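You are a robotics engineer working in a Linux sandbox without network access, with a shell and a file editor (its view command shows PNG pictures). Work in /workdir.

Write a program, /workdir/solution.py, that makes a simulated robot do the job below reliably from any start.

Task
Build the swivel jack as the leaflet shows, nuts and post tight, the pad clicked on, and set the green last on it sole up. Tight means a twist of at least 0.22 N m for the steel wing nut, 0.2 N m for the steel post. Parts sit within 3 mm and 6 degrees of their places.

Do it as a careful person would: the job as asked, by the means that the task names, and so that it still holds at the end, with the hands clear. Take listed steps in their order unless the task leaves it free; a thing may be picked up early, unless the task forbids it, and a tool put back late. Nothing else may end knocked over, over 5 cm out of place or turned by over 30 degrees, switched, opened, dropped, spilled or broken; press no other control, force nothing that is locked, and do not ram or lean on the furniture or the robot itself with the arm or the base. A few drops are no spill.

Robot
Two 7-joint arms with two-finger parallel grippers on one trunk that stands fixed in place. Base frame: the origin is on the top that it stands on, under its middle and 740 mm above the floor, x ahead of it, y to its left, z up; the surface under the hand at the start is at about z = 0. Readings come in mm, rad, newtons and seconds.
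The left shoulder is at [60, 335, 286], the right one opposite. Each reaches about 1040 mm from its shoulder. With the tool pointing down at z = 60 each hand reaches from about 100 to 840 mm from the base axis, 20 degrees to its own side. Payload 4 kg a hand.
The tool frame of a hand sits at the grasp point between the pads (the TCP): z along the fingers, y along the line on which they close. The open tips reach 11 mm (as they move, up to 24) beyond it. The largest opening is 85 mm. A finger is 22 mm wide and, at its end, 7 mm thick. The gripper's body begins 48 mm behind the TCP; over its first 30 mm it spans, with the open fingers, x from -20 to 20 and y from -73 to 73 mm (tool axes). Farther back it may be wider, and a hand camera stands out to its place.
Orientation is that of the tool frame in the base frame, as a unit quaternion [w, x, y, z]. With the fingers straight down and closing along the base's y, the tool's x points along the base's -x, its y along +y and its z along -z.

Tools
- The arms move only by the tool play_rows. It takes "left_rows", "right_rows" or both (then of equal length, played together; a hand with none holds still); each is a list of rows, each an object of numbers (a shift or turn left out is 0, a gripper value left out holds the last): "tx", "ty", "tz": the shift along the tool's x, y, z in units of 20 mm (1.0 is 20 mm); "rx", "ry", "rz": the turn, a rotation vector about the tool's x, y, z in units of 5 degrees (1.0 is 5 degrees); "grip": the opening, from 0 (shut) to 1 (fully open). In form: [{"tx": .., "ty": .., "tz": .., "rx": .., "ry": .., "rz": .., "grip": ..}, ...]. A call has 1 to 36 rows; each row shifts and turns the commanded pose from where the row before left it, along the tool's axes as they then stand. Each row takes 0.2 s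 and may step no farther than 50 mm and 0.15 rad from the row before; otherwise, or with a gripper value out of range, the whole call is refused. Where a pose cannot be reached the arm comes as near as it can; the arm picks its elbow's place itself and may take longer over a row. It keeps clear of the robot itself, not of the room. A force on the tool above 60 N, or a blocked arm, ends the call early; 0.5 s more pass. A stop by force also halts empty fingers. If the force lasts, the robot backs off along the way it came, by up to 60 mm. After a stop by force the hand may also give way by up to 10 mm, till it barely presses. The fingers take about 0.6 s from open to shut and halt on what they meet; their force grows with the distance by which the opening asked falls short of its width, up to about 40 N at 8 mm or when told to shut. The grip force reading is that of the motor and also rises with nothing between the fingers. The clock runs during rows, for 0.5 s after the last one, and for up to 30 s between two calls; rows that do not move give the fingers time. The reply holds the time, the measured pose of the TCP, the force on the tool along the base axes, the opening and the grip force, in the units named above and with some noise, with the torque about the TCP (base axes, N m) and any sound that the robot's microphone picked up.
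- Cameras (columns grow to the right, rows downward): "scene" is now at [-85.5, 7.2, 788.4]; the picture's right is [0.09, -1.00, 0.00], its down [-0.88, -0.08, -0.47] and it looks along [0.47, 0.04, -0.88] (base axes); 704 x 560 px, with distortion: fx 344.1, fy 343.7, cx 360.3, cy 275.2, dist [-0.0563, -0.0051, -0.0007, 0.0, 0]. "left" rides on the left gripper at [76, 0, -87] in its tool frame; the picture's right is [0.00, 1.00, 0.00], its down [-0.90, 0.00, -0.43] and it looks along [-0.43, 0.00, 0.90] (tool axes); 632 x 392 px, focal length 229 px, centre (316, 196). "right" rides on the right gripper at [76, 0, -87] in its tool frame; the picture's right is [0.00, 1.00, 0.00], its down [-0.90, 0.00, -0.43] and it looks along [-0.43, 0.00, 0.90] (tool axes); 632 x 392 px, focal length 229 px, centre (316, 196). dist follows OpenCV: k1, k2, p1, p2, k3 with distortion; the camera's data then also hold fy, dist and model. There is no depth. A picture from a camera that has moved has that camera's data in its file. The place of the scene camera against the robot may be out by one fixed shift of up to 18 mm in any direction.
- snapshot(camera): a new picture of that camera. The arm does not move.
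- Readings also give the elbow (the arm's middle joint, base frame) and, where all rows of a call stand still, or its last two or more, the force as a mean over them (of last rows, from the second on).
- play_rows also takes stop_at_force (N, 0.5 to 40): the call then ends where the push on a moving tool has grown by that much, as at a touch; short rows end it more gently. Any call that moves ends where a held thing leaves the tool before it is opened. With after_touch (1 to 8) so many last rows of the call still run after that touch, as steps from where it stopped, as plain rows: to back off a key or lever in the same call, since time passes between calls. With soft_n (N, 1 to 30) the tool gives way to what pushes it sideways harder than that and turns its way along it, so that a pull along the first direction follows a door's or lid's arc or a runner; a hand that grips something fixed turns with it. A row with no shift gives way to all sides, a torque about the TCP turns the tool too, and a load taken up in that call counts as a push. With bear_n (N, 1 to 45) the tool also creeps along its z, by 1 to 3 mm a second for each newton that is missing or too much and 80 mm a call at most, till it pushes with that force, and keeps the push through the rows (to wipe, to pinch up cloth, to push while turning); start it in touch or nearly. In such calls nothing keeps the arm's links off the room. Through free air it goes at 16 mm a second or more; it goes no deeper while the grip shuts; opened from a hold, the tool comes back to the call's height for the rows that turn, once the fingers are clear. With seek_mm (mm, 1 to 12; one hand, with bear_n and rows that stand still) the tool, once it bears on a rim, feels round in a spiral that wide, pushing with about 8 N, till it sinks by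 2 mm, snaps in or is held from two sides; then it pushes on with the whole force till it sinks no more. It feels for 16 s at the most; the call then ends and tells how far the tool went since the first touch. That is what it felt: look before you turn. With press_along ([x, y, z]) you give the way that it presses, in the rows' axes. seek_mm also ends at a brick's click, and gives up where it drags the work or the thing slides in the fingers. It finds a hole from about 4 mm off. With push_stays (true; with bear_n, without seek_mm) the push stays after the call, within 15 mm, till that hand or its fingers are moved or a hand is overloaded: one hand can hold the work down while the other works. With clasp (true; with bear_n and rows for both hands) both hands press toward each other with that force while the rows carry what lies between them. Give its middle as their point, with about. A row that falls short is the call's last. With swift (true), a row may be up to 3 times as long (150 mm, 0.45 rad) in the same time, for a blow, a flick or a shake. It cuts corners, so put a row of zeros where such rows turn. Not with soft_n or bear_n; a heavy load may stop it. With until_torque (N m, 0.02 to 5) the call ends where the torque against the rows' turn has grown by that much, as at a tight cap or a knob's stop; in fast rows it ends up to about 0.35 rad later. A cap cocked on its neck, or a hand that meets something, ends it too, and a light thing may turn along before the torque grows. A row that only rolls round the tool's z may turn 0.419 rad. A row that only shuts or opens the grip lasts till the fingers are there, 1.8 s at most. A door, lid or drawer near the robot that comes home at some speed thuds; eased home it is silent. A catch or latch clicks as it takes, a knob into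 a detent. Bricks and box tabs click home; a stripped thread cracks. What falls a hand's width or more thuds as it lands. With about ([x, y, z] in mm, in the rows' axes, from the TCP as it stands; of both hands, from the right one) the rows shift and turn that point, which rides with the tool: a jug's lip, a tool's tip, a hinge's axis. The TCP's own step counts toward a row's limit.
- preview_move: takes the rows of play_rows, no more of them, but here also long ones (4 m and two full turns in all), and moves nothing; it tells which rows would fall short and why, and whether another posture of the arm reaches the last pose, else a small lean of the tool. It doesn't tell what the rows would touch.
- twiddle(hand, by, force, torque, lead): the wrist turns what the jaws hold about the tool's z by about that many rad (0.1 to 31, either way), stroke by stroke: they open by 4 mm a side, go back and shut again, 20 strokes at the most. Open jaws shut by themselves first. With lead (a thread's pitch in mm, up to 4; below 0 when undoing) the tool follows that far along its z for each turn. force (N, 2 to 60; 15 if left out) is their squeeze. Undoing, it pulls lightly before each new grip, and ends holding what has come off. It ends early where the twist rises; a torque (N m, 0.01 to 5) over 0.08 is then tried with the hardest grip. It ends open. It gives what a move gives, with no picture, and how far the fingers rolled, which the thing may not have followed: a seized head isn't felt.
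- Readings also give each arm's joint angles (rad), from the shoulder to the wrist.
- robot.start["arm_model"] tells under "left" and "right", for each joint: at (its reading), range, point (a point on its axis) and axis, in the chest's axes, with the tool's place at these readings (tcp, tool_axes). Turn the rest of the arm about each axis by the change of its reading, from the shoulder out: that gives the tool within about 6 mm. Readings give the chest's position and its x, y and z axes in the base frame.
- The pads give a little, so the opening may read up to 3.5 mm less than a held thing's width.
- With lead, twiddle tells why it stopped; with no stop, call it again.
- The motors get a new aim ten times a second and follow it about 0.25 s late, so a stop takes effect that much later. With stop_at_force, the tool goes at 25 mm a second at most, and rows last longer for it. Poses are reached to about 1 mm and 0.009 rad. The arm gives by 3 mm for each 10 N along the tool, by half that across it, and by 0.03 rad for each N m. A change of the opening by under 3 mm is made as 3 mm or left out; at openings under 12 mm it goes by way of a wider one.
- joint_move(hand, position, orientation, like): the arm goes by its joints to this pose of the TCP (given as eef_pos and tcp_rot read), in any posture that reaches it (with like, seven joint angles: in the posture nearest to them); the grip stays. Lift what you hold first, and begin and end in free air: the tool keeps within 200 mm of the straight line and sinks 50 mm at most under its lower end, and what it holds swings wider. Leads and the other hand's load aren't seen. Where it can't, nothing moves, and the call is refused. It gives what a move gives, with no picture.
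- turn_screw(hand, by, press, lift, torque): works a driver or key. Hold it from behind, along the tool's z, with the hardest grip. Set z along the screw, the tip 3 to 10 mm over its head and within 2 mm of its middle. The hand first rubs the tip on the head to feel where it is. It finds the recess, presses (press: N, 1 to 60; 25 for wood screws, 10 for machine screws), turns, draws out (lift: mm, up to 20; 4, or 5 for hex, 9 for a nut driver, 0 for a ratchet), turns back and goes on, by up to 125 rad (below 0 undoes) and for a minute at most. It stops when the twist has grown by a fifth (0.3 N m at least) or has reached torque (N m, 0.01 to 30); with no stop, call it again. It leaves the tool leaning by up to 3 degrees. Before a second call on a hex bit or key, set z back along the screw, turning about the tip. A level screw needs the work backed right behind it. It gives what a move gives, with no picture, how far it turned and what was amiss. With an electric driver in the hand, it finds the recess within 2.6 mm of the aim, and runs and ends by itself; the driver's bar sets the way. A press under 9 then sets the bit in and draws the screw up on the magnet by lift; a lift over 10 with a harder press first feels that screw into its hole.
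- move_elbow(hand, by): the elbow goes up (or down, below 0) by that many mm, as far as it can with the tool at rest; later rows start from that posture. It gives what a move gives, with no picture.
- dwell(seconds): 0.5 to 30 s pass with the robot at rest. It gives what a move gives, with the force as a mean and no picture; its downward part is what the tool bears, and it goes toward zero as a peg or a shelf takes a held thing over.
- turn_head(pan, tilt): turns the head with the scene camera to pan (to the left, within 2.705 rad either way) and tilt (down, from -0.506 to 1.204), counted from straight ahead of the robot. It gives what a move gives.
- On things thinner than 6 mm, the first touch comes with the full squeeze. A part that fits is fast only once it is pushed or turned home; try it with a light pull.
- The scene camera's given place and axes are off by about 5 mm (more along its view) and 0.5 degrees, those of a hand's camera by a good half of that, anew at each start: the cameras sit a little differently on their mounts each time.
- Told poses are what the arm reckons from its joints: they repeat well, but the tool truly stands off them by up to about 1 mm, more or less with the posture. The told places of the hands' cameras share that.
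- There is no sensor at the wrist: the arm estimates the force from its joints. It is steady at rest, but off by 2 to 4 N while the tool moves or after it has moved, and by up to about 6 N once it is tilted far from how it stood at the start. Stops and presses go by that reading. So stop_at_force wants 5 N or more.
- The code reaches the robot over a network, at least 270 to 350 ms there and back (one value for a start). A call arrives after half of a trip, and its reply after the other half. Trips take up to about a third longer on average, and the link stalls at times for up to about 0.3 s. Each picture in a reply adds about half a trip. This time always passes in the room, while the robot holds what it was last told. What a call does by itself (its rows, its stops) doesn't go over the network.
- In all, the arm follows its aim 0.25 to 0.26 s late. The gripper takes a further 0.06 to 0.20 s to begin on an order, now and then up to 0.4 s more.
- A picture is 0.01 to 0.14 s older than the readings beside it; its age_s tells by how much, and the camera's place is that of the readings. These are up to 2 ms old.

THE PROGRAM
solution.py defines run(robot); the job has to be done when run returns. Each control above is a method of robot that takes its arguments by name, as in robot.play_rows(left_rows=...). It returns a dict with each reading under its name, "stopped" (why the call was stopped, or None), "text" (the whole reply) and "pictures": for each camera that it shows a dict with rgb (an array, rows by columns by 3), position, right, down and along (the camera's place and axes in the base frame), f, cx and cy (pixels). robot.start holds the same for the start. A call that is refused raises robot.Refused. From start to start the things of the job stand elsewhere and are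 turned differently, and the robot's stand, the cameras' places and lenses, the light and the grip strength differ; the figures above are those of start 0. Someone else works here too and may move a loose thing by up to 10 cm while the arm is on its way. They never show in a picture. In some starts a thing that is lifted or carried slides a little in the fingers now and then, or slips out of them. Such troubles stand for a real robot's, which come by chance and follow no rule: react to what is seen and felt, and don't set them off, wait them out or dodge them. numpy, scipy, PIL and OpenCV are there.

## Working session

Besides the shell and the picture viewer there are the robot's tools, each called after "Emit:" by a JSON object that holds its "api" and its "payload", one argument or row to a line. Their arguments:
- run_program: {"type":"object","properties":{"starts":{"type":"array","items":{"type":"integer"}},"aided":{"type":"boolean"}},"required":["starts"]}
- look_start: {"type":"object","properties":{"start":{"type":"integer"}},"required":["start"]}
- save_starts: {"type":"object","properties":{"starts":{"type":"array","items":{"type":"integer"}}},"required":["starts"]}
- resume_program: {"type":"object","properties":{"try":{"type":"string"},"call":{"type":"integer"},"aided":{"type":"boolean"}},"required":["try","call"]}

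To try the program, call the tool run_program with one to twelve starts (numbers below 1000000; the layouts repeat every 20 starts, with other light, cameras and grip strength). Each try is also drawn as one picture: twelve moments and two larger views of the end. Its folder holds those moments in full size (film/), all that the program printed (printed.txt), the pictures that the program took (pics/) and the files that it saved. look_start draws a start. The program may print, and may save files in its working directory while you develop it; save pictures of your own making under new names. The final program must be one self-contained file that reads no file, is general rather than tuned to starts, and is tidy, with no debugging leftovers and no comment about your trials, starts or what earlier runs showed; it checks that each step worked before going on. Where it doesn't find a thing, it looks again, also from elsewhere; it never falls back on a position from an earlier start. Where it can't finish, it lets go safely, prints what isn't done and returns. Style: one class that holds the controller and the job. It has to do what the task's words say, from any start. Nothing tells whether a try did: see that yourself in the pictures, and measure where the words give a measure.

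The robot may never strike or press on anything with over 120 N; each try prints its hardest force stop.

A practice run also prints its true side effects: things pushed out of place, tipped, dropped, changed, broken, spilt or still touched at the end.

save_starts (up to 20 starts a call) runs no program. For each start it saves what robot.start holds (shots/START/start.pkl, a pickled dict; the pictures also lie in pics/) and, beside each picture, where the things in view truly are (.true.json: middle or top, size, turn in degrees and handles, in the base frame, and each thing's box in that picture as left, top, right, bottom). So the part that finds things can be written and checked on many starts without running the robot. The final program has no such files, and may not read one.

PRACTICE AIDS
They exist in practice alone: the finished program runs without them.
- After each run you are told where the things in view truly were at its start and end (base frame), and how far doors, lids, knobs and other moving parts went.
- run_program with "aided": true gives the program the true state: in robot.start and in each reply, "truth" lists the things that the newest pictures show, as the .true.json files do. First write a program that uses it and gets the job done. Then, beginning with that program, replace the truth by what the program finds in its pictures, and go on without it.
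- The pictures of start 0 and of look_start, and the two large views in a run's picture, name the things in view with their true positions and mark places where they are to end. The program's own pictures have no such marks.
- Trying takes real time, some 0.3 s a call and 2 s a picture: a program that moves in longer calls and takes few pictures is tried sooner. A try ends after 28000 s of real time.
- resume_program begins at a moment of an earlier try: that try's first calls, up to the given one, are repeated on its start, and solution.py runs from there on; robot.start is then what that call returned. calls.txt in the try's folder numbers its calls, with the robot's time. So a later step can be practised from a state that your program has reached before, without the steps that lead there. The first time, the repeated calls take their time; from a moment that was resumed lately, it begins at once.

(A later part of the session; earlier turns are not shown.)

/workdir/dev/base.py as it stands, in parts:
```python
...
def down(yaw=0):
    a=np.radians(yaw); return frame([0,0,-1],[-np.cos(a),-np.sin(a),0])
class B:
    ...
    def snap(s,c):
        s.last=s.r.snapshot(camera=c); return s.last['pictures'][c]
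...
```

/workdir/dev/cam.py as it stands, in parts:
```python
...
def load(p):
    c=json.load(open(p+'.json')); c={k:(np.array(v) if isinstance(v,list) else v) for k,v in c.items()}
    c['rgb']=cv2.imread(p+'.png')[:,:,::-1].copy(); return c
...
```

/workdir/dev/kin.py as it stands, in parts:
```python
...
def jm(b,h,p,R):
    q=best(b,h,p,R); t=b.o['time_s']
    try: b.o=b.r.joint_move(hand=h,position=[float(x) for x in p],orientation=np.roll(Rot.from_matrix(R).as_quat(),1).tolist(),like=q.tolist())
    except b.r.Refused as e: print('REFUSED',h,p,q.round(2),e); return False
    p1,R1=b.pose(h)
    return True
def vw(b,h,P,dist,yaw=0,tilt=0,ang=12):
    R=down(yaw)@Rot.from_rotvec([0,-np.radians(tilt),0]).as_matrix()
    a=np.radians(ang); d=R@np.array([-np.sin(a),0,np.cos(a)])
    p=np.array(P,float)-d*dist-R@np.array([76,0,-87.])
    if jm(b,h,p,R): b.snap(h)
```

View /workdir/view/leaflet.png

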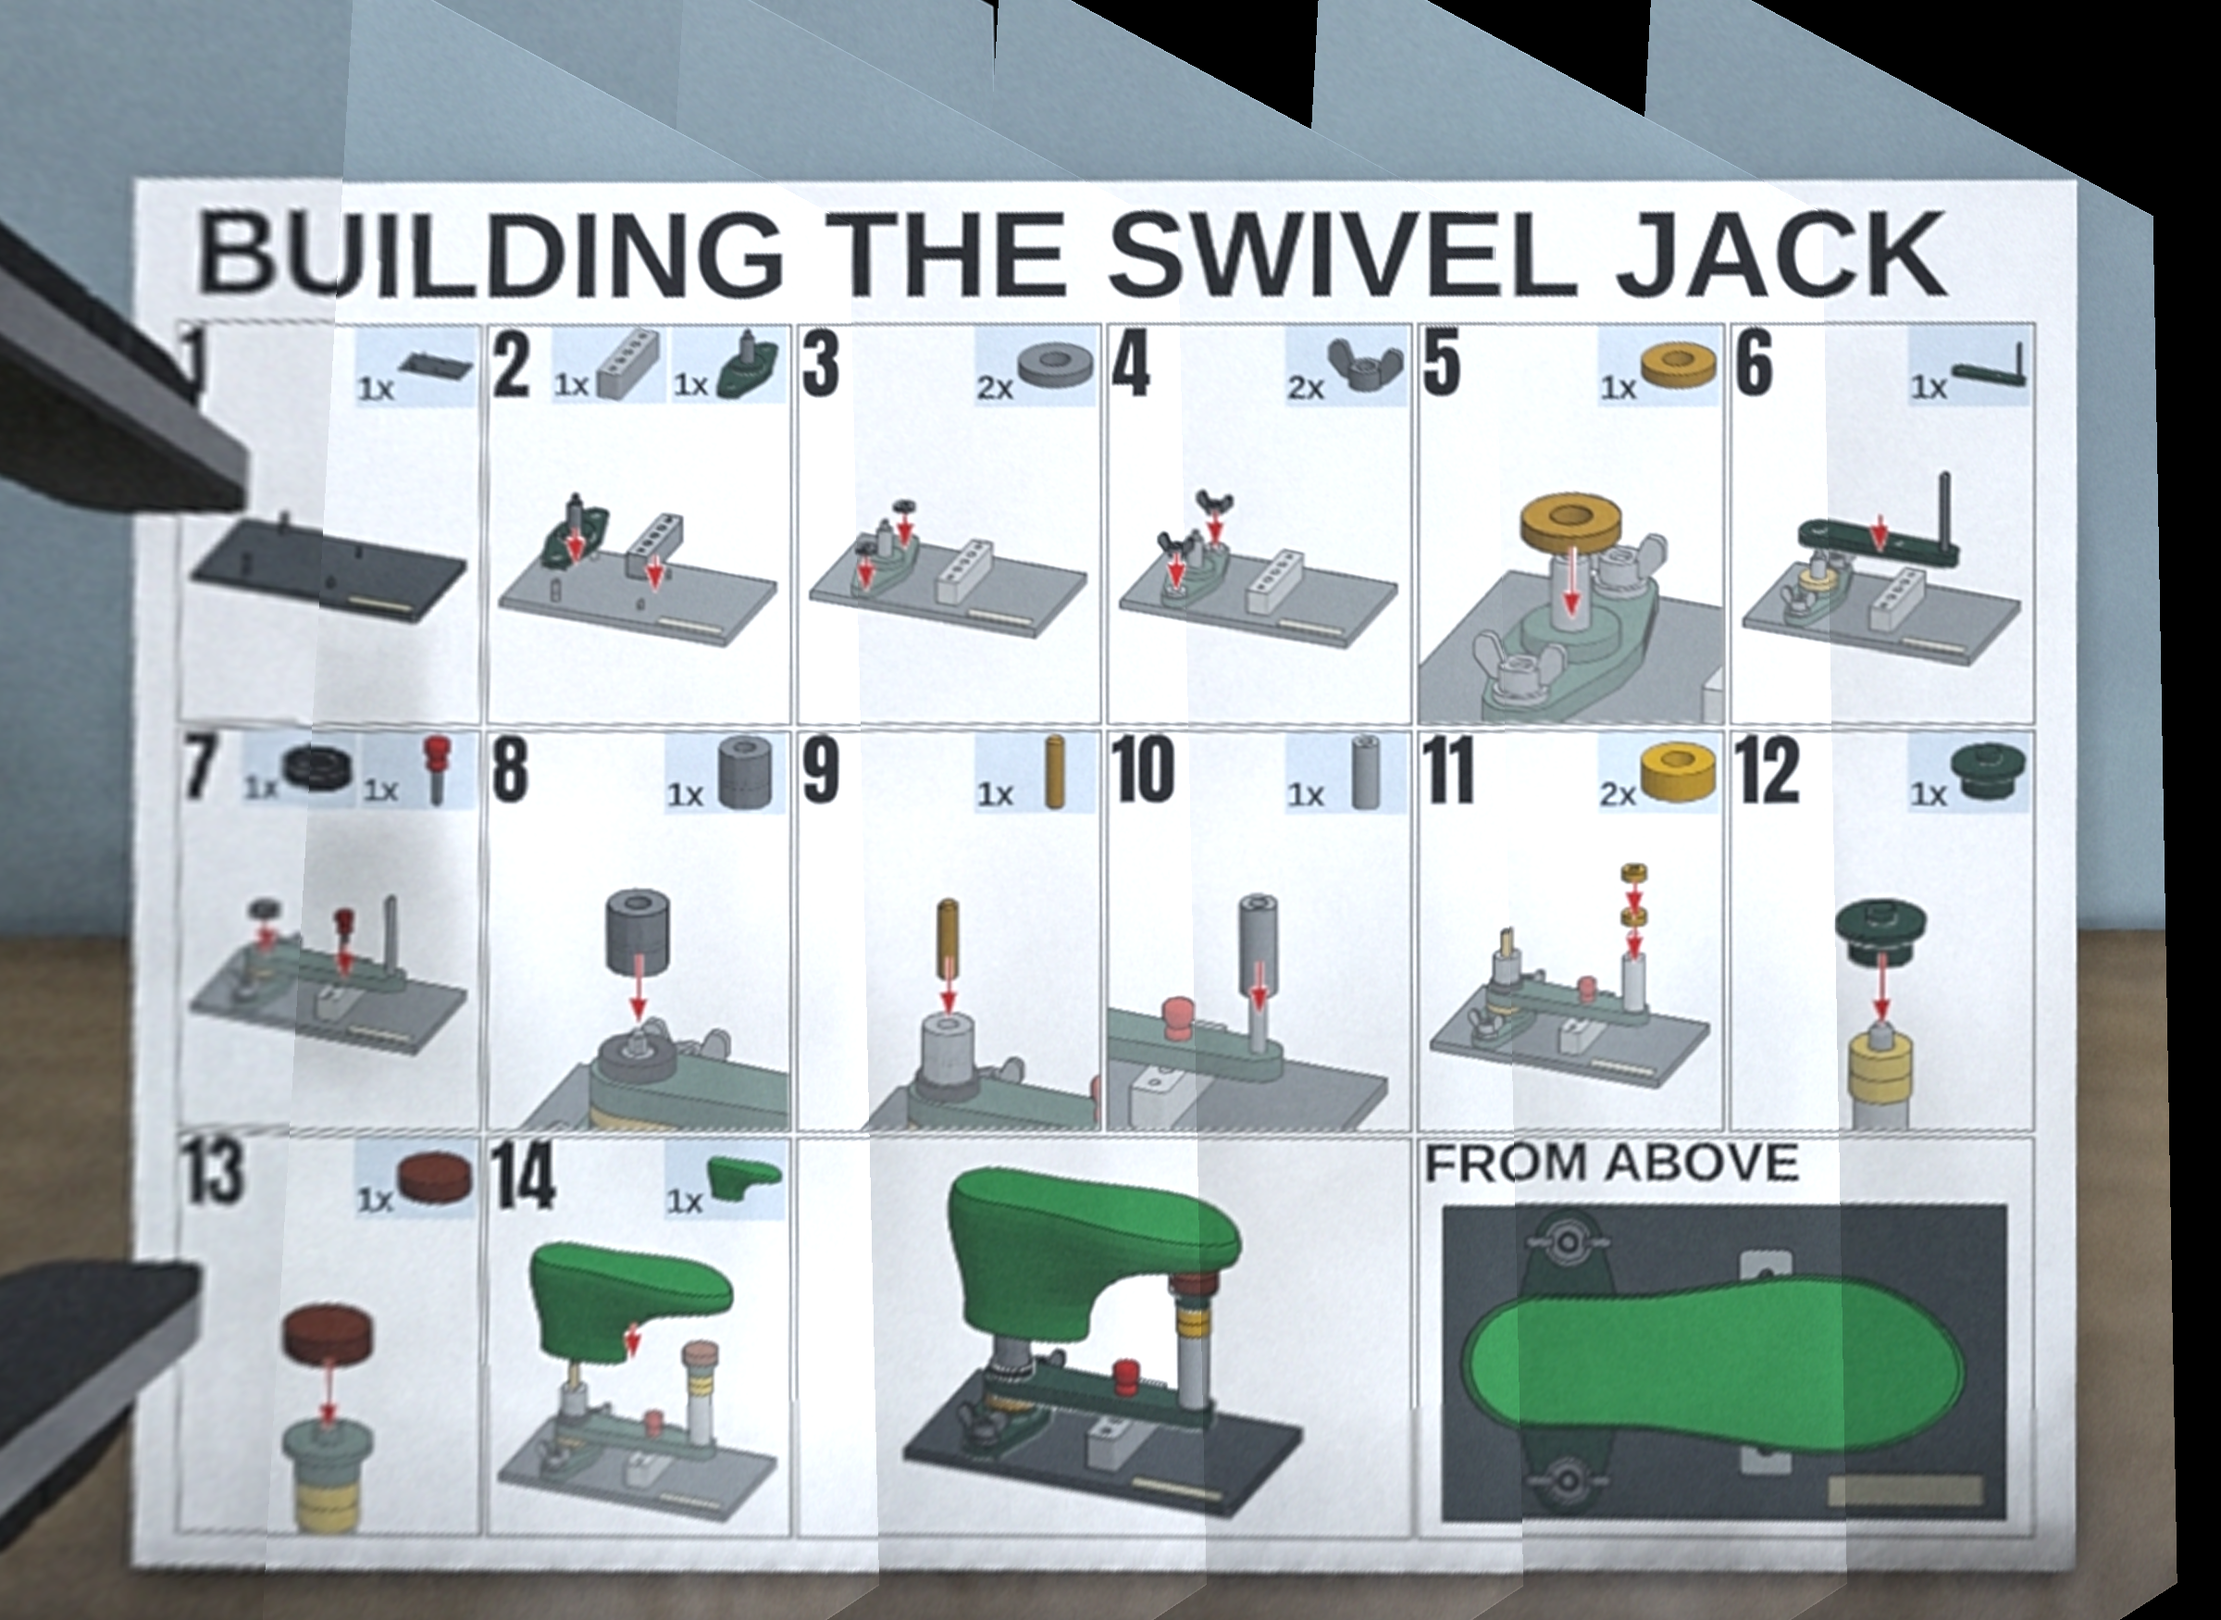

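```bash
cd /workdir; cat dev/dims.py dev/dims2.py dev/carve.py; cat solution.py; ls runs/005_start0 runs/005_start0/pics runs/007_start0/pics runs/008_start0/pics| head -150 | tr '\n' ' '
```

```text
import sys;sys.path.append('dev')
from dv import *
import pickle
def rect(x0,x1,y0,y1): return [(x0,y0),(x1,y0),(x1,y1),(x0,y1)]
def bed(L=250,W=140,H=10,sx=-73,sy=54,sh=36,dx=18,dy=39,dh=22,l0=45,l1=116,l2=-65,l3=-51):
    return model([('bed',slab(L,W,0,H,2))]+[('steel',turned((4,H),(4,sh-1),(3.2,sh),x=sx,y=s*sy)) for s in(-1,1)]+[('steel',turned((3,H),(3,dh-1),(2,dh),x=dx,y=s*dy)) for s in(-1,1)],marks=[(rect(l0,l1,l2,l3),H)])
def tune(build,p,T,V,keys=None,steps=(1,.5,.25),slack=(3,3,.01,.01,.01,3),others=()):
    def val(p):
        try: s=build(**p)
        except Exception: return -1,T
        T2=fit(s,T,V,slack,(3,2),others); return np.mean([support(s,fit(s,T2,[v],(.5,.5,.05,.01,.01,.3),(2,),others),[v],others) for v in V]),T2
    best,T=val(p)
    for st in steps:
        for k in keys or p:
            for sg in (1,-1):
                n=0
                while n<8:
                    q=dict(p);q[k]+=sg*st; v,T2=val(q)
                    if v<=best: break
                    best,p,T=v,q,T2;n+=1
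                if n: break
    print(build.__name__,round(best,3),p,rv(T),flush=True); return p,T
def defaults(f):
    import inspect; return {k:v.default for k,v in inspect.signature(f).parameters.items()}
if __name__=='__main__':
    VL=views('007','left'); VR=views('008','right'); p=defaults(bed)
    for it in range(2):
        items=[[bed(**p),pose((251,63,12),(0,0,-90))]]
        mL,e=calibrate(items,VL[1:13]); print('L',rv(mL),e,rv(items[0][1])); TL=items[0][1]
        items=[[bed(**p),pose((251,63,12),(0,0,-90))]]
        mR,e=calibrate(items,VR[1:10]); print('R',rv(mR),e,rv(items[0][1]))
        p,_=tune(bed,p,TL,VL[1:10],keys=[k for k in p if k not in ("sh","dh")],slack=(3,3,3,.01,.01,3),steps=(1,.5) if it==0 else (.5,.25))
    pickle.dump((mL,mR),open('dev/m0.pkl','wb'))
    s=bed(**p)
    for v in VL[1:13]: print(v.name[-8:-5],rv(fit(s,TL,[v],(3,3,3,.01,.01,3))))
    sheet([overlay(v,[(s,TL)],600,pad=.9) for v in (VL[2],VL[8],VL[9])],3)
import sys;sys.path.append('dev')
from dims import *
mL,mR=pickle.load(open('dev/m0.pkl','rb'))
VL=views('007','left')[1:]+views('005','left')[1:]; VR=views('008','right')[1:]+views('005','right')[1:]
for v in VL: v.T=v.told@mL
for v in VR: v.T=v.told@mR
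def near(V,P,n,dmax=300):
    out=[]
    for v in V:
        px,d=project(v,np.array(P,float))
        if 40<px[0]<590 and 25<px[1]<225 and d>30: out.append((np.linalg.norm(v.T[:3,3]-P),v))
    return [v for d,v in sorted(out,key=lambda a:a[0])[:n] if d<dmax]
def foot(e=53,re=15,rm=26,H=10,rb=20,hb=18,rs=8,hs=45,rh=4.75):
    return model([('teal',prism([disc(re,0,-e),disc(rm),disc(re,0,e)],0,H)),('teal',turned((rb,H),(rb,hb))),('steel',turned((rs,hb),(rs,hs-1.5),(rs-1.5,hs))),('steel',turned((4,hs),(4,56),(3.2,57)))],[(0,s*e,rh,0,H) for s in(-1,1)])
def arm(L=140,r0=20,r1=15,H=12,rh=8.5,xi=88,ri=4.5,rr=5):
    return model([('teal',prism([disc(r0),disc(r1,L)],0,H)),('steel',turned((rr,H),(rr,100),(rr-1.5,102),x=L))],[(0,0,rh,0,H),(xi,0,ri,0,H)])
def block(c=3,yo=38,ro=3.75,yi=17,ri=4.5,dx=0):
    return model([('steel',slab(24,100,0,26,c))],[(0,s*yo,ro,0,26) for s in(-1,1)]+[(dx*abs(s),s*yi,ri,0,26) for s in(-1,0,1)])
def ring(R=20,r=8.5,H=8): return model([('x',turned((R,0),(R,H)))],[(0,0,r,0,H)],step=2)
def redpin(r=4,h0=32,rn=7,h1=38,h2=43):
    return model([('steel',turned((r-1,0),(r,1.5),(r,h0))),('red',turned((8,h0),(8,h0+3),(rn,h1))),('red',turned((rn,h1),(9,h2),(9,50),(7,52)))],step=2)
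def saddle(r=12,h0=11,h1=16,rk=6):
    return model([('teal',turned((r,0),(r,h0))),('teal',turned((18,h0),(18,h1))),('teal',turned((rk,h1),(rk,22)))],step=2)
def nut(r0=8.5,r1=7,H=10,t=1.75,a=6,az=2,b=15,bz=7,cz=16,d=16,e=11,ez=19,fz=10):
    w=[(a,az),(b,bz),(19,cz),(d,21),(e,ez),(6,fz)]
    return model([('steel',turned((r0,0),(r1,H)))]+[('steel',[(s*x,y,z) for x,z in w for y in(-t,t)]) for s in(-1,1)],[(0,0,3.8,0,H)],step=1.5)
def lying(at,yaw,h): return pose(at,(0,0,yaw))@pose((0,0,0),(90,0,0))@pose((0,0,-h))
a=np.radians(105)
I=dict(foot=(foot,{},pose((253,258,12),(0,0,-90)),VL),arm=(arm,{},pose((398-67.5*np.cos(a),169-67.5*np.sin(a),12),(0,0,105)),VL),block=(block,{},pose((284,389,12),(0,0,85)),VL),
 washer=(ring,dict(R=11,r=4.5,H=4),pose((273,435,20)),VL),ring=(ring,{},pose((174,-301,12)),VR),collar=(ring,dict(R=16,r=8.5,H=8),pose((276,-253,12)),VR),spacer=(ring,dict(R=12.5,r=5.5,H=10),pose((233,-118,12)),VR),
 post=(ring,dict(R=13,r=5.5,H=28),pose((129,-88,0)),VR),sleeve=(ring,dict(R=11,r=5.5,H=58),pose((491,-234,0)),VR),pad=(ring,dict(R=18,r=.5,H=12),pose((419,-251,12)),VR),
 redpin=(redpin,{},pose((484,-180,0)),VR),saddle=(saddle,{},pose((447,-74,12)),VR),nut=(nut,{},lying((184,-101,20.5),176,10.5),VR))
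if __name__=='__main__':
    ims=[]
    for k in sys.argv[1:]:
        f,q,T,V=I[k]; p={**defaults(f),**q}; s=f(**p); V=near(V,apply(T,s.middle),6)
        T=fit(s,T,V,(3,3,1,.01,.01,3),(5,3,2)); print(k,len(V),end=' ')
        p,T=tune(f,p,T,V,keys=[x for x in p if x!='t'],slack=(3,3,.3,.01,.01,3))
        ims+=[overlay(v,[(f(**p),T)],230) for v in (V+V+V+V)[:4]]
    sheet(ims,8)
import sys;sys.path.append('dev')
from dims2 import *
T=pose((441,410,12),(0,0,121))
xs,ys,zs=np.arange(-120,121.),np.arange(-48,49.),np.arange(.5,115)
G=np.stack(np.meshgrid(xs,ys,zs,indexing='ij'),-1).reshape(-1,3); P=apply(T,G); keep=np.arange(len(P))
for v in VL:
    f=v.rgb.astype(float)+4; g=((f[...,1]/f[...,0]>1.45)&(f[...,1]/f[...,2]>1.25)).astype('u1')
    g=cv2.morphologyEx(g,cv2.MORPH_CLOSE,np.ones((3,3)))
    for c in cv2.findContours(g,cv2.RETR_EXTERNAL,cv2.CHAIN_APPROX_NONE)[0]: cv2.fillPoly(g,[c],1)
    px,d=project(v,P[keep]); u=px.round().astype(int); ok=(d>30)&(u[:,0]>0)&(u[:,0]<631)&(u[:,1]>0)&(u[:,1]<391)
    bad=np.zeros(len(keep),bool); bad[ok]=(g[u[ok,1],u[ok,0]]==0)&v.free[u[ok,1],u[ok,0]]; keep=keep[~bad]
O=np.zeros(len(G),bool);O[keep]=1;O=O.reshape(len(xs),len(ys),len(zs)); np.save('dev/last.npy',O)
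print('x  top | y-range at z=3,10,20,30,45,60,80,100,107')
for x in list(range(-112,113,8)):
    s=O[x+120]; z=zs[s.any(0)]
    print(x,z.max() if len(z) else '', '|', *[('%3d:%-3d'%(ys[s[:,k]].min(),ys[s[:,k]].max()) if s[:,k].any() else '   .   ') for k in (3,10,20,30,45,60,80,100,107)])
V=near(VL,apply(T,(-60,0,109)),3)
a=[cam.ortho(asc(v),apply(T,(0,0,109)),T[:3,0],T[:3,1],(-120,0),(-30,30),5) for v in V[:2]]
side=cv2.resize((O.any(1).T[::-1]*255).astype('u1'),None,fx=2.45,fy=2.45); a.append(cv2.cvtColor(side,8))
B=pose((251.3,62.8,0),(0,0,-90))
def o(V,P,z,ur,vr,k=0,S=3): return cam.ortho(asc(near(V,apply(B,(*P,z)),5,500)[k]),apply(B,(0,0,z)),B[:3,0],B[:3,1],ur,vr,S)
a+=[o(VL,(-372,0),20,(-440,-320),(-50,50),k=0),o(VR,(215,187),37,(130,330),(150,250),k=0),o(VR,(215,187),37,(130,330),(150,250),k=4)]
sheet(a,3)
for V,n,u,v_,z in ((VL,'057',0,0,0),): pass
import numpy as np, cv2, json, pickle, time
from scipy.spatial.transform import Rotation as Rot

def frame(z, x):
    z=np.array(z,float); z/=np.linalg.norm(z); x=np.array(x,float); x-=z*(x@z); x/=np.linalg.norm(x)
    return np.column_stack([x,np.cross(z,x),z])
def down(yaw=0):
    a=np.radians(yaw); return frame([0,0,-1],[-np.cos(a),-np.sin(a),0])
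class B:
    def __init__(s,robot):
        s.r=robot; s.o=robot.start; s.n=0
    def pose(s,h):
        q=s.o[h+'_tcp_rot']; return np.array(s.o[h+'_eef_pos'],float),Rot.from_quat([q[1],q[2],q[3],q[0]]).as_matrix()
    def rows(s,p0,R0,p1,R1,step=40,rstep=0.14):
        w=Rot.from_matrix(R0.T@R1).as_rotvec()
        n=max(1,int(np.ceil(max(np.linalg.norm(p1-p0)/step,np.linalg.norm(w)/rstep))))
        out=[];R=R0
        for i in range(n):
            t=R.T@(p1-p0)/n/20; r=w/n/np.radians(5)
            out.append(dict(tx=t[0],ty=t[1],tz=t[2],rx=r[0],ry=r[1],rz=r[2])); R=R@Rot.from_rotvec(w/n).as_matrix()
        return [{k:float(v) for k,v in d.items()} for d in out]
    def go(s,h,p,R=None,grip=None,step=40,rstep=0.14,**kw):
        p0,R0=s.pose(h); R=R0 if R is None else R; p=np.array(p,float)
        rows=s.rows(p0,R0,p,R,step,rstep)
        if grip is not None: rows[0]['grip']=grip/85
        for i in range(0,len(rows),36):
            s.o=s.r.play_rows(**{h+'_rows':rows[i:i+36]},**kw)
            if s.o['stopped']: break
        p1,R1=s.pose(h)
        if s.o['stopped'] or np.linalg.norm(p1-p)>2.5: print(h,'go',p.round(1),'err',(p1-p).round(1),np.degrees(Rot.from_matrix(R1@R.T).as_rotvec()).round(2),s.o['stopped'],'t',s.o['time_s'])
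        return s.o
    def snap(s,c):
        s.last=s.r.snapshot(camera=c); return s.last['pictures'][c]
    def view(s,h,P,dist,yaw=0,tilt=0,ang=12,snap=True):
        """camera looks at P from dist; tool leaning by tilt (deg, fingers away from the camera side)"""
        R=down(yaw)@Rot.from_rotvec([0,-np.radians(tilt),0]).as_matrix()
        a=np.radians(ang); d=R@np.array([-np.sin(a),0,np.cos(a)])
        p=np.array(P,float)-d*dist-R@np.array([76,0,-87.])
        s.go(h,p,R)
        if snap: return s.snap(h)
    def up(s,h,z=200):
        p,R=s.pose(h); s.go(h,[p[0],p[1],max(z,p[2])])
def zyz(M):
    b=np.arccos(np.clip(M[...,2,2],-1,1)); a=np.arctan2(M[...,1,2],M[...,0,2]); c=np.arctan2(M[...,2,1],-M[...,2,0])
    one=np.stack([a,b,c],-1); two=np.stack([a+np.pi,-b,c+np.pi],-1)
    return (np.stack([one,two],-2)+np.pi)%(2*np.pi)-np.pi
LIM=np.array([[-3.054,3.054],[-2.199,2.199],[-3.054,3.054],[0.035,2.53],[-3.054,3.054],[-2.042,2.042],[-3.054,3.054]])
def ik(h,p,R,sw=np.radians(np.arange(-80,81,10.))):
    sg=1 if h=='left' else -1
    S=np.array([60,335*sg,286.]); a,b=420.8,314.4
    W=p-R[:,2]*309.5; d=np.linalg.norm(W-S); u=(W-S)/d
    if not 200<d<a+b-1: return np.zeros((0,7)),np.zeros((0,3))
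    al=(a*a-b*b+d*d)/(2*d); r=np.sqrt(a*a-al*al)
    v=np.array([0,0,1.])-u*u[2]; v/=np.linalg.norm(v); w=np.cross(u,v)
    E=S+u*al+r*(np.cos(sw)[:,None]*v+np.sin(sw)[:,None]*w)
    zu=(E-S)/a; zf=(W-E)/b; y=np.cross(zu,zf); y/=np.linalg.norm(y,axis=1)[:,None]
    Ru=np.stack([np.cross(y,zu),y,zu],-1); Rf=np.stack([np.cross(y,zf),y,zf],-1)
    A=zyz(Ru); Bq=zyz(Rf.transpose(0,2,1)@R@np.diag([-1,-1,1.]))
    Q=np.zeros((len(sw),2,2,7)); Q[...,:3]=A[:,:,None]; Q[...,3]=np.arccos(zu[0]@zf[0]); Q[...,4:]=Bq[:,None]
    Q=Q.reshape(-1,7)*[-sg,1,sg,1,sg,1,sg]
    return Q,np.repeat(E,4,0)
def best(b,h,p,R):
    Q,E=ik(h,np.array(p,float),R)
    m=np.minimum(Q-LIM[:,0],LIM[:,1]-Q); m[:,3]+=.25
    q0=np.array(b.o[h+'_joint angles'])
    c=np.abs(Q-q0).sum(1)*.2-E[:,2]/100+(np.maximum(0,.4-m)**2).sum(1)*20+1e3*(m.min(1)<0)+5*(Q[:,1]<0)
    return Q[np.argmin(c)]
def jm(b,h,p,R):
    q=best(b,h,p,R); t=b.o['time_s']
    try: b.o=b.r.joint_move(hand=h,position=[float(x) for x in p],orientation=np.roll(Rot.from_matrix(R).as_quat(),1).tolist(),like=q.tolist())
    except b.r.Refused as e: print('REFUSED',h,p,q.round(2),e); return False
    p1,R1=b.pose(h)
    return True
def vw(b,h,P,dist,yaw=0,tilt=0,ang=12):
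    R=down(yaw)@Rot.from_rotvec([0,-np.radians(tilt),0]).as_matrix()
    a=np.radians(ang); d=R@np.array([-np.sin(a),0,np.cos(a)])
    p=np.array(P,float)-d*dist-R@np.array([76,0,-87.])
    if jm(b,h,p,R): b.snap(h)
def run(robot):
    np.set_printoptions(suppress=True,linewidth=200)
    b=B(robot); L='left';Rr='right'
    jm(b,L,[300,600,300],down(30))
    jm(b,Rr,[330,-100,250],down(0))
    for yaw in (0,-90,-180,90): vw(b,Rr,[251,63,22],230,yaw,ang=8)
    for yaw,tilt in ((0,0),(-90,0),(-90,30),(-180,0),(-180,30),(0,-15)):
        vw(b,Rr,(184,-101,21),160,yaw,tilt)
    for yaw,tilt in ((0,0),(-90,0),(-180,30),(-130,30)):
        vw(b,Rr,(342,-334,21),160,yaw,tilt)
    vw(b,Rr,(220,-280,21),220,0,-15)
    vw(b,Rr,(450,-180,30),180,-70,0)
    vw(b,Rr,(450,-180,30),180,-40,35)
    vw(b,Rr,(470,-200,30),170,0,35)
    vw(b,Rr,(450,-100,30),170,0,35)
runs/005_start0: calls.txt film film.png pics printed.txt solution.py  runs/005_start0/pics: 000_left.json 000_left.png 000_right.json 000_right.png 000_scene.json 000_scene.png 003_left.json 003_left.png 006_left.json 006_left.png 008_left.json 008_left.png 011_left.json 011_left.png 014_left.json 014_left.png 017_left.json 017_left.png 021_left.json 021_left.png 023_left.json 023_left.png 026_left.json 026_left.png 029_left.json 029_left.png 032_left.json 032_left.png 037_right.json 037_right.png 040_right.json 040_right.png 042_right.json 042_right.png 044_right.json 044_right.png 047_right.json 047_right.png 049_right.json 049_right.png 052_right.json 052_right.png 054_right.json 054_right.png 058_right.json 058_right.png 060_right.json 060_right.png 062_right.json 062_right.png 065_right.json 065_right.png  runs/007_start0/pics: 000_left.json 000_left.png 000_right.json 000_right.png 000_scene.json 000_scene.png 025_left.json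 025_left.png 028_left.json 028_left.png 031_left.json 031_left.png 034_left.json 034_left.png 036_left.json 036_left.png 039_left.json 039_left.png 042_left.json 042_left.png 044_left.json 044_left.png 047_left.json 047_left.png 049_left.json 049_left.png 052_left.json 052_left.png 054_left.json 054_left.png 057_left.json 057_left.png 060_left.json 060_left.png 063_left.json 063_left.png 065_left.json 065_left.png 068_left.json 068_left.png 071_left.json 071_left.png 073_left.json 073_left.png 076_left.json 076_left.png 078_left.json 078_left.png 081_left.json 081_left.png 083_left.json 083_left.png 086_left.json 086_left.png 088_left.json 088_left.png 094_right.json 094_right.png 097_right.json 097_right.png 099_right.json 099_right.png 102_right.json 102_right.png 104_right.json 104_right.png 107_right.json 107_right.png  runs/008_start0/pics: 000_left.json 000_left.png 000_right.json 000_right.png 000_scene.json 000_scene.png 006_right.json 006_right.png 009_right.json 009_right.png 012_right.json 012_right.png 015_right.json 015_right.png 018_right.json 018_right.png 021_right.json 
```

View /workdir/start0/pics/000_scene.png

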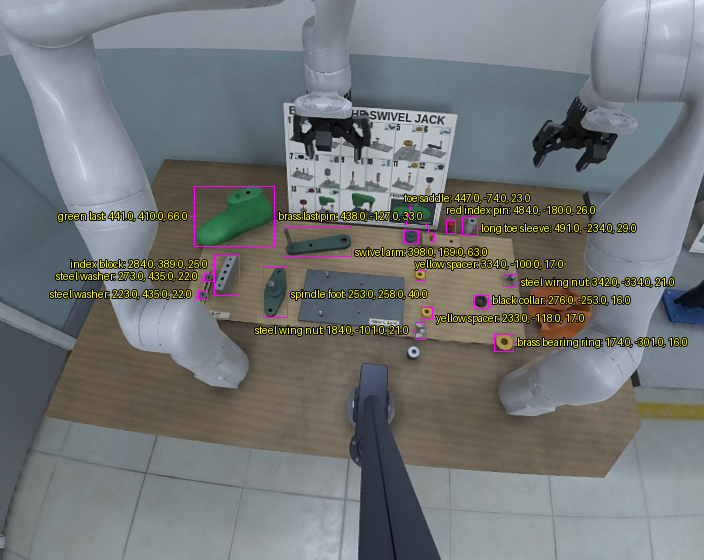

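```bash
cd /workdir; python3 -c "
import json
t=json.load(open('shots/0/pics/000_scene.true.json'))
print(type(t))
for x in (t if isinstance(t,list) else t.get('things',t)): print(x)
"; ls shots/0 shots/0/pics; cat runs/008_start0/calls.txt | head
```

```text
<class 'dict'>
{'name': 'spindle foot', 'centre': [253.0, 258.0, 40.0], 'size': [52.0, 136.0, 57.0], 'yaw': -90.0, 'tilt': 0, 'foot_top_z': [12.0, 69.0], 'box': [263, 267, 287, 317]}
{'name': 'steel washer', 'centre': [223.0, 435.0, 22.0], 'size': [22.0, 22.0, 4.0], 'yaw': -90.0, 'tilt': 0, 'foot_top_z': [20.0, 24.0], 'box': [198, 290, 207, 299]}
{'name': 'steel washer', 'centre': [273.0, 435.0, 22.0], 'size': [22.0, 22.0, 4.0], 'yaw': -90.0, 'tilt': 0, 'foot_top_z': [20.0, 24.0], 'box': [204, 273, 213, 281]}
{'name': 'index block', 'centre': [284.0, 389.0, 25.0], 'size': [24.0, 100.0, 26.0], 'yaw': 85.0, 'tilt': 0, 'foot_top_z': [12.0, 38.0], 'box': [214, 255, 239, 295]}
{'name': 'brass bearing ring', 'centre': [174.0, -301.0, 16.0], 'size': [40.0, 40.0, 8.0], 'yaw': -48.0, 'tilt': 0, 'foot_top_z': [12.0, 20.0], 'box': [494, 334, 513, 351]}
{'name': 'swivel arm', 'centre': [398.0, 169.0, 63.0], 'size': [175.0, 40.0, 102.0], 'yaw': 105.0, 'tilt': 0, 'foot_top_z': [12.0, 114.0], 'box': [283, 227, 351, 256]}
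{'name': 'black collar', 'centre': [276.0, -253.0, 16.0], 'size': [32.0, 32.0, 8.0], 'yaw': 170.0, 'tilt': 0, 'foot_top_z': [12.0, 20.0], 'box': [474, 295, 488, 308]}
{'name': 'brass last pin', 'centre': [438.0, -127.0, 33.0], 'size': [10.0, 10.0, 42.0], 'yaw': -90.0, 'tilt': 0, 'foot_top_z': [12.0, 54.0], 'box': [429, 233, 434, 241]}
{'name': 'red index pin', 'centre': [484.0, -180.0, 26.0], 'size': [18.0, 18.0, 52.0], 'yaw': 165.0, 'tilt': 0, 'foot_top_z': [0.0, 52.0], 'box': [446, 220, 455, 233]}
{'name': 'long toe sleeve', 'centre': [491.0, -234.0, 29.0], 'size': [22.0, 22.0, 58.0], 'yaw': 31.0, 'tilt': 0, 'foot_top_z': [0.0, 58.0], 'box': [462, 217, 477, 235]}
{'name': 'yellow spacer', 'centre': [233.0, -118.0, 17.0], 'size': [25.0, 25.0, 10.0], 'yaw': -162.0, 'tilt': 0, 'foot_top_z': [12.0, 22.0], 'box': [421, 307, 432, 318]}
{'name': 'yellow spacer', 'centre': [334.0, -100.0, 17.0], 'size': [25.0, 25.0, 10.0], 'yaw': -7.0, 'tilt': 0, 'foot_top_z': [12.0, 22.0], 'box': [415, 270, 425, 280]}
{'name': 'toe saddle', 'centre': [447.0, -74.0, 23.0], 'size': [36.0, 36.0, 22.0], 'yaw': -14.0, 'tilt': 0, 'foot_top_z': [12.0, 34.0], 'box': [404, 230, 418, 243]}
{'name': 'green last', 'centre': [441.0, 410.0, 66.0], 'size': [224.0, 80.0, 109.0], 'yaw': 121.0, 'tilt': 0, 'foot_top_z': [12.0, 121.0], 'box': [194, 186, 274, 246]}
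{'name': 'steel wing nut', 'centre': [184.0, -101.0, 21.0], 'size': [38.0, 17.0, 21.0], 'yaw': 176.0, 'tilt': 90, 'foot_top_z': [12.0, 29.0], 'box': [415, 322, 425, 339]}
{'name': 'steel wing nut', 'centre': [342.0, -334.0, 21.0], 'size': [38.0, 17.0, 21.0], 'yaw': -126.0, 'tilt': 90, 'foot_top_z': [12.0, 29.0], 'box': [503, 274, 517, 286]}
shots/0:
pics
start.pkl

shots/0/pics:
000_left.json
000_left.png
000_left.true.json
000_right.json
000_right.png
000_right.true.json
000_scene.json
000_scene.png
000_scene.true.json
1 15.4 s joint_move
2 30.9 s joint_move
3 33.0 s joint_move
4 33.4 s snapshot
5 39.2 s joint_move
6 39.6 s snapshot
7 45.7 s joint_move
8 46.1 s snapshot
9 51.2 s joint_move
10 51.6 s snapshot
```

```bash
cd /workdir; cat > dev/t_survey.py <<'EOF'
def run(robot):
    np.set_printoptions(suppress=True,linewidth=200)
    b=B(robot); L='left';Rr='right'
    tr=robot.start['truth']
    things=tr if isinstance(tr,list) else sum(tr.values(),[])
    pin=[t for t in things if t['name']=='brass last pin']; wa=[t for t in things if t['name']=='steel washer']
    if pin: sh=np.array(pin[0]['centre'][:2])-(438,-127)
    else: sh=np.array([min(w['centre'][0] for w in wa)-223,wa[0]['centre'][1]-435])
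    bx,by=251+sh[0],63+sh[1]
    def W(X,Y,z=12): return [bx+Y,by-X,z]
    for Y in (170,0,-170): vw(b,Rr,W(250,Y),290,0,-25,38)
    for Y in (170,-30): vw(b,L,W(-280,Y),300,0,-25,38)
    for yaw in (-90,0,90): vw(b,Rr,W(0,0,22),250,yaw,0,ang=15)
    vw(b,Rr,W(0,-160),280,0,-35,38)
    jm(b,Rr,[330,-480,260],down(0))
    for yaw in (-90,0,90): vw(b,L,W(0,0,22),260,yaw,0,ang=15)
    vw(b,L,W(-50,120),280,0,-25,38)
    b.snap('scene')
EOF
cat dev/base.py dev/kin.py dev/t_survey.py > solution.py; python3 - <<'EOF'
import json,glob
for n in range(20):
    T={}
    for f in glob.glob(f'/workdir/shots/{n}/pics/*.true.json'):
        t=json.load(open(f))
        for x in t['things']: T[(x['name'],tuple(x['centre']))]=x
    print(n,[k[1][:2] for k in T if k[0] in('brass last pin','jack bed')],len(T))
EOF
```

```text
0 [(438.0, -127.0)] 16
1 [(438.0, 23.0)] 16
2 [(488.0, -77.0)] 16
3 [(488.0, -77.0)] 16
4 [(438.0, -27.0)] 16
5 [(438.0, -27.0)] 16
6 [(488.0, -77.0)] 16
7 [(488.0, -77.0)] 16
8 [(438.0, -77.0)] 16
9 [(438.0, -127.0)] 16
10 [(438.0, 23.0)] 16
11 [(438.0, 23.0)] 16
12 [(488.0, -77.0)] 16
13 [(488.0, -77.0)] 16
14 [(438.0, -27.0)] 16
15 [(488.0, -77.0)] 16
16 [(488.0, -177.0)] 16
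17 [(488.0, -27.0)] 16
18 [(488.0, -77.0)] 16
19 [(438.0, -27.0)] 16
```

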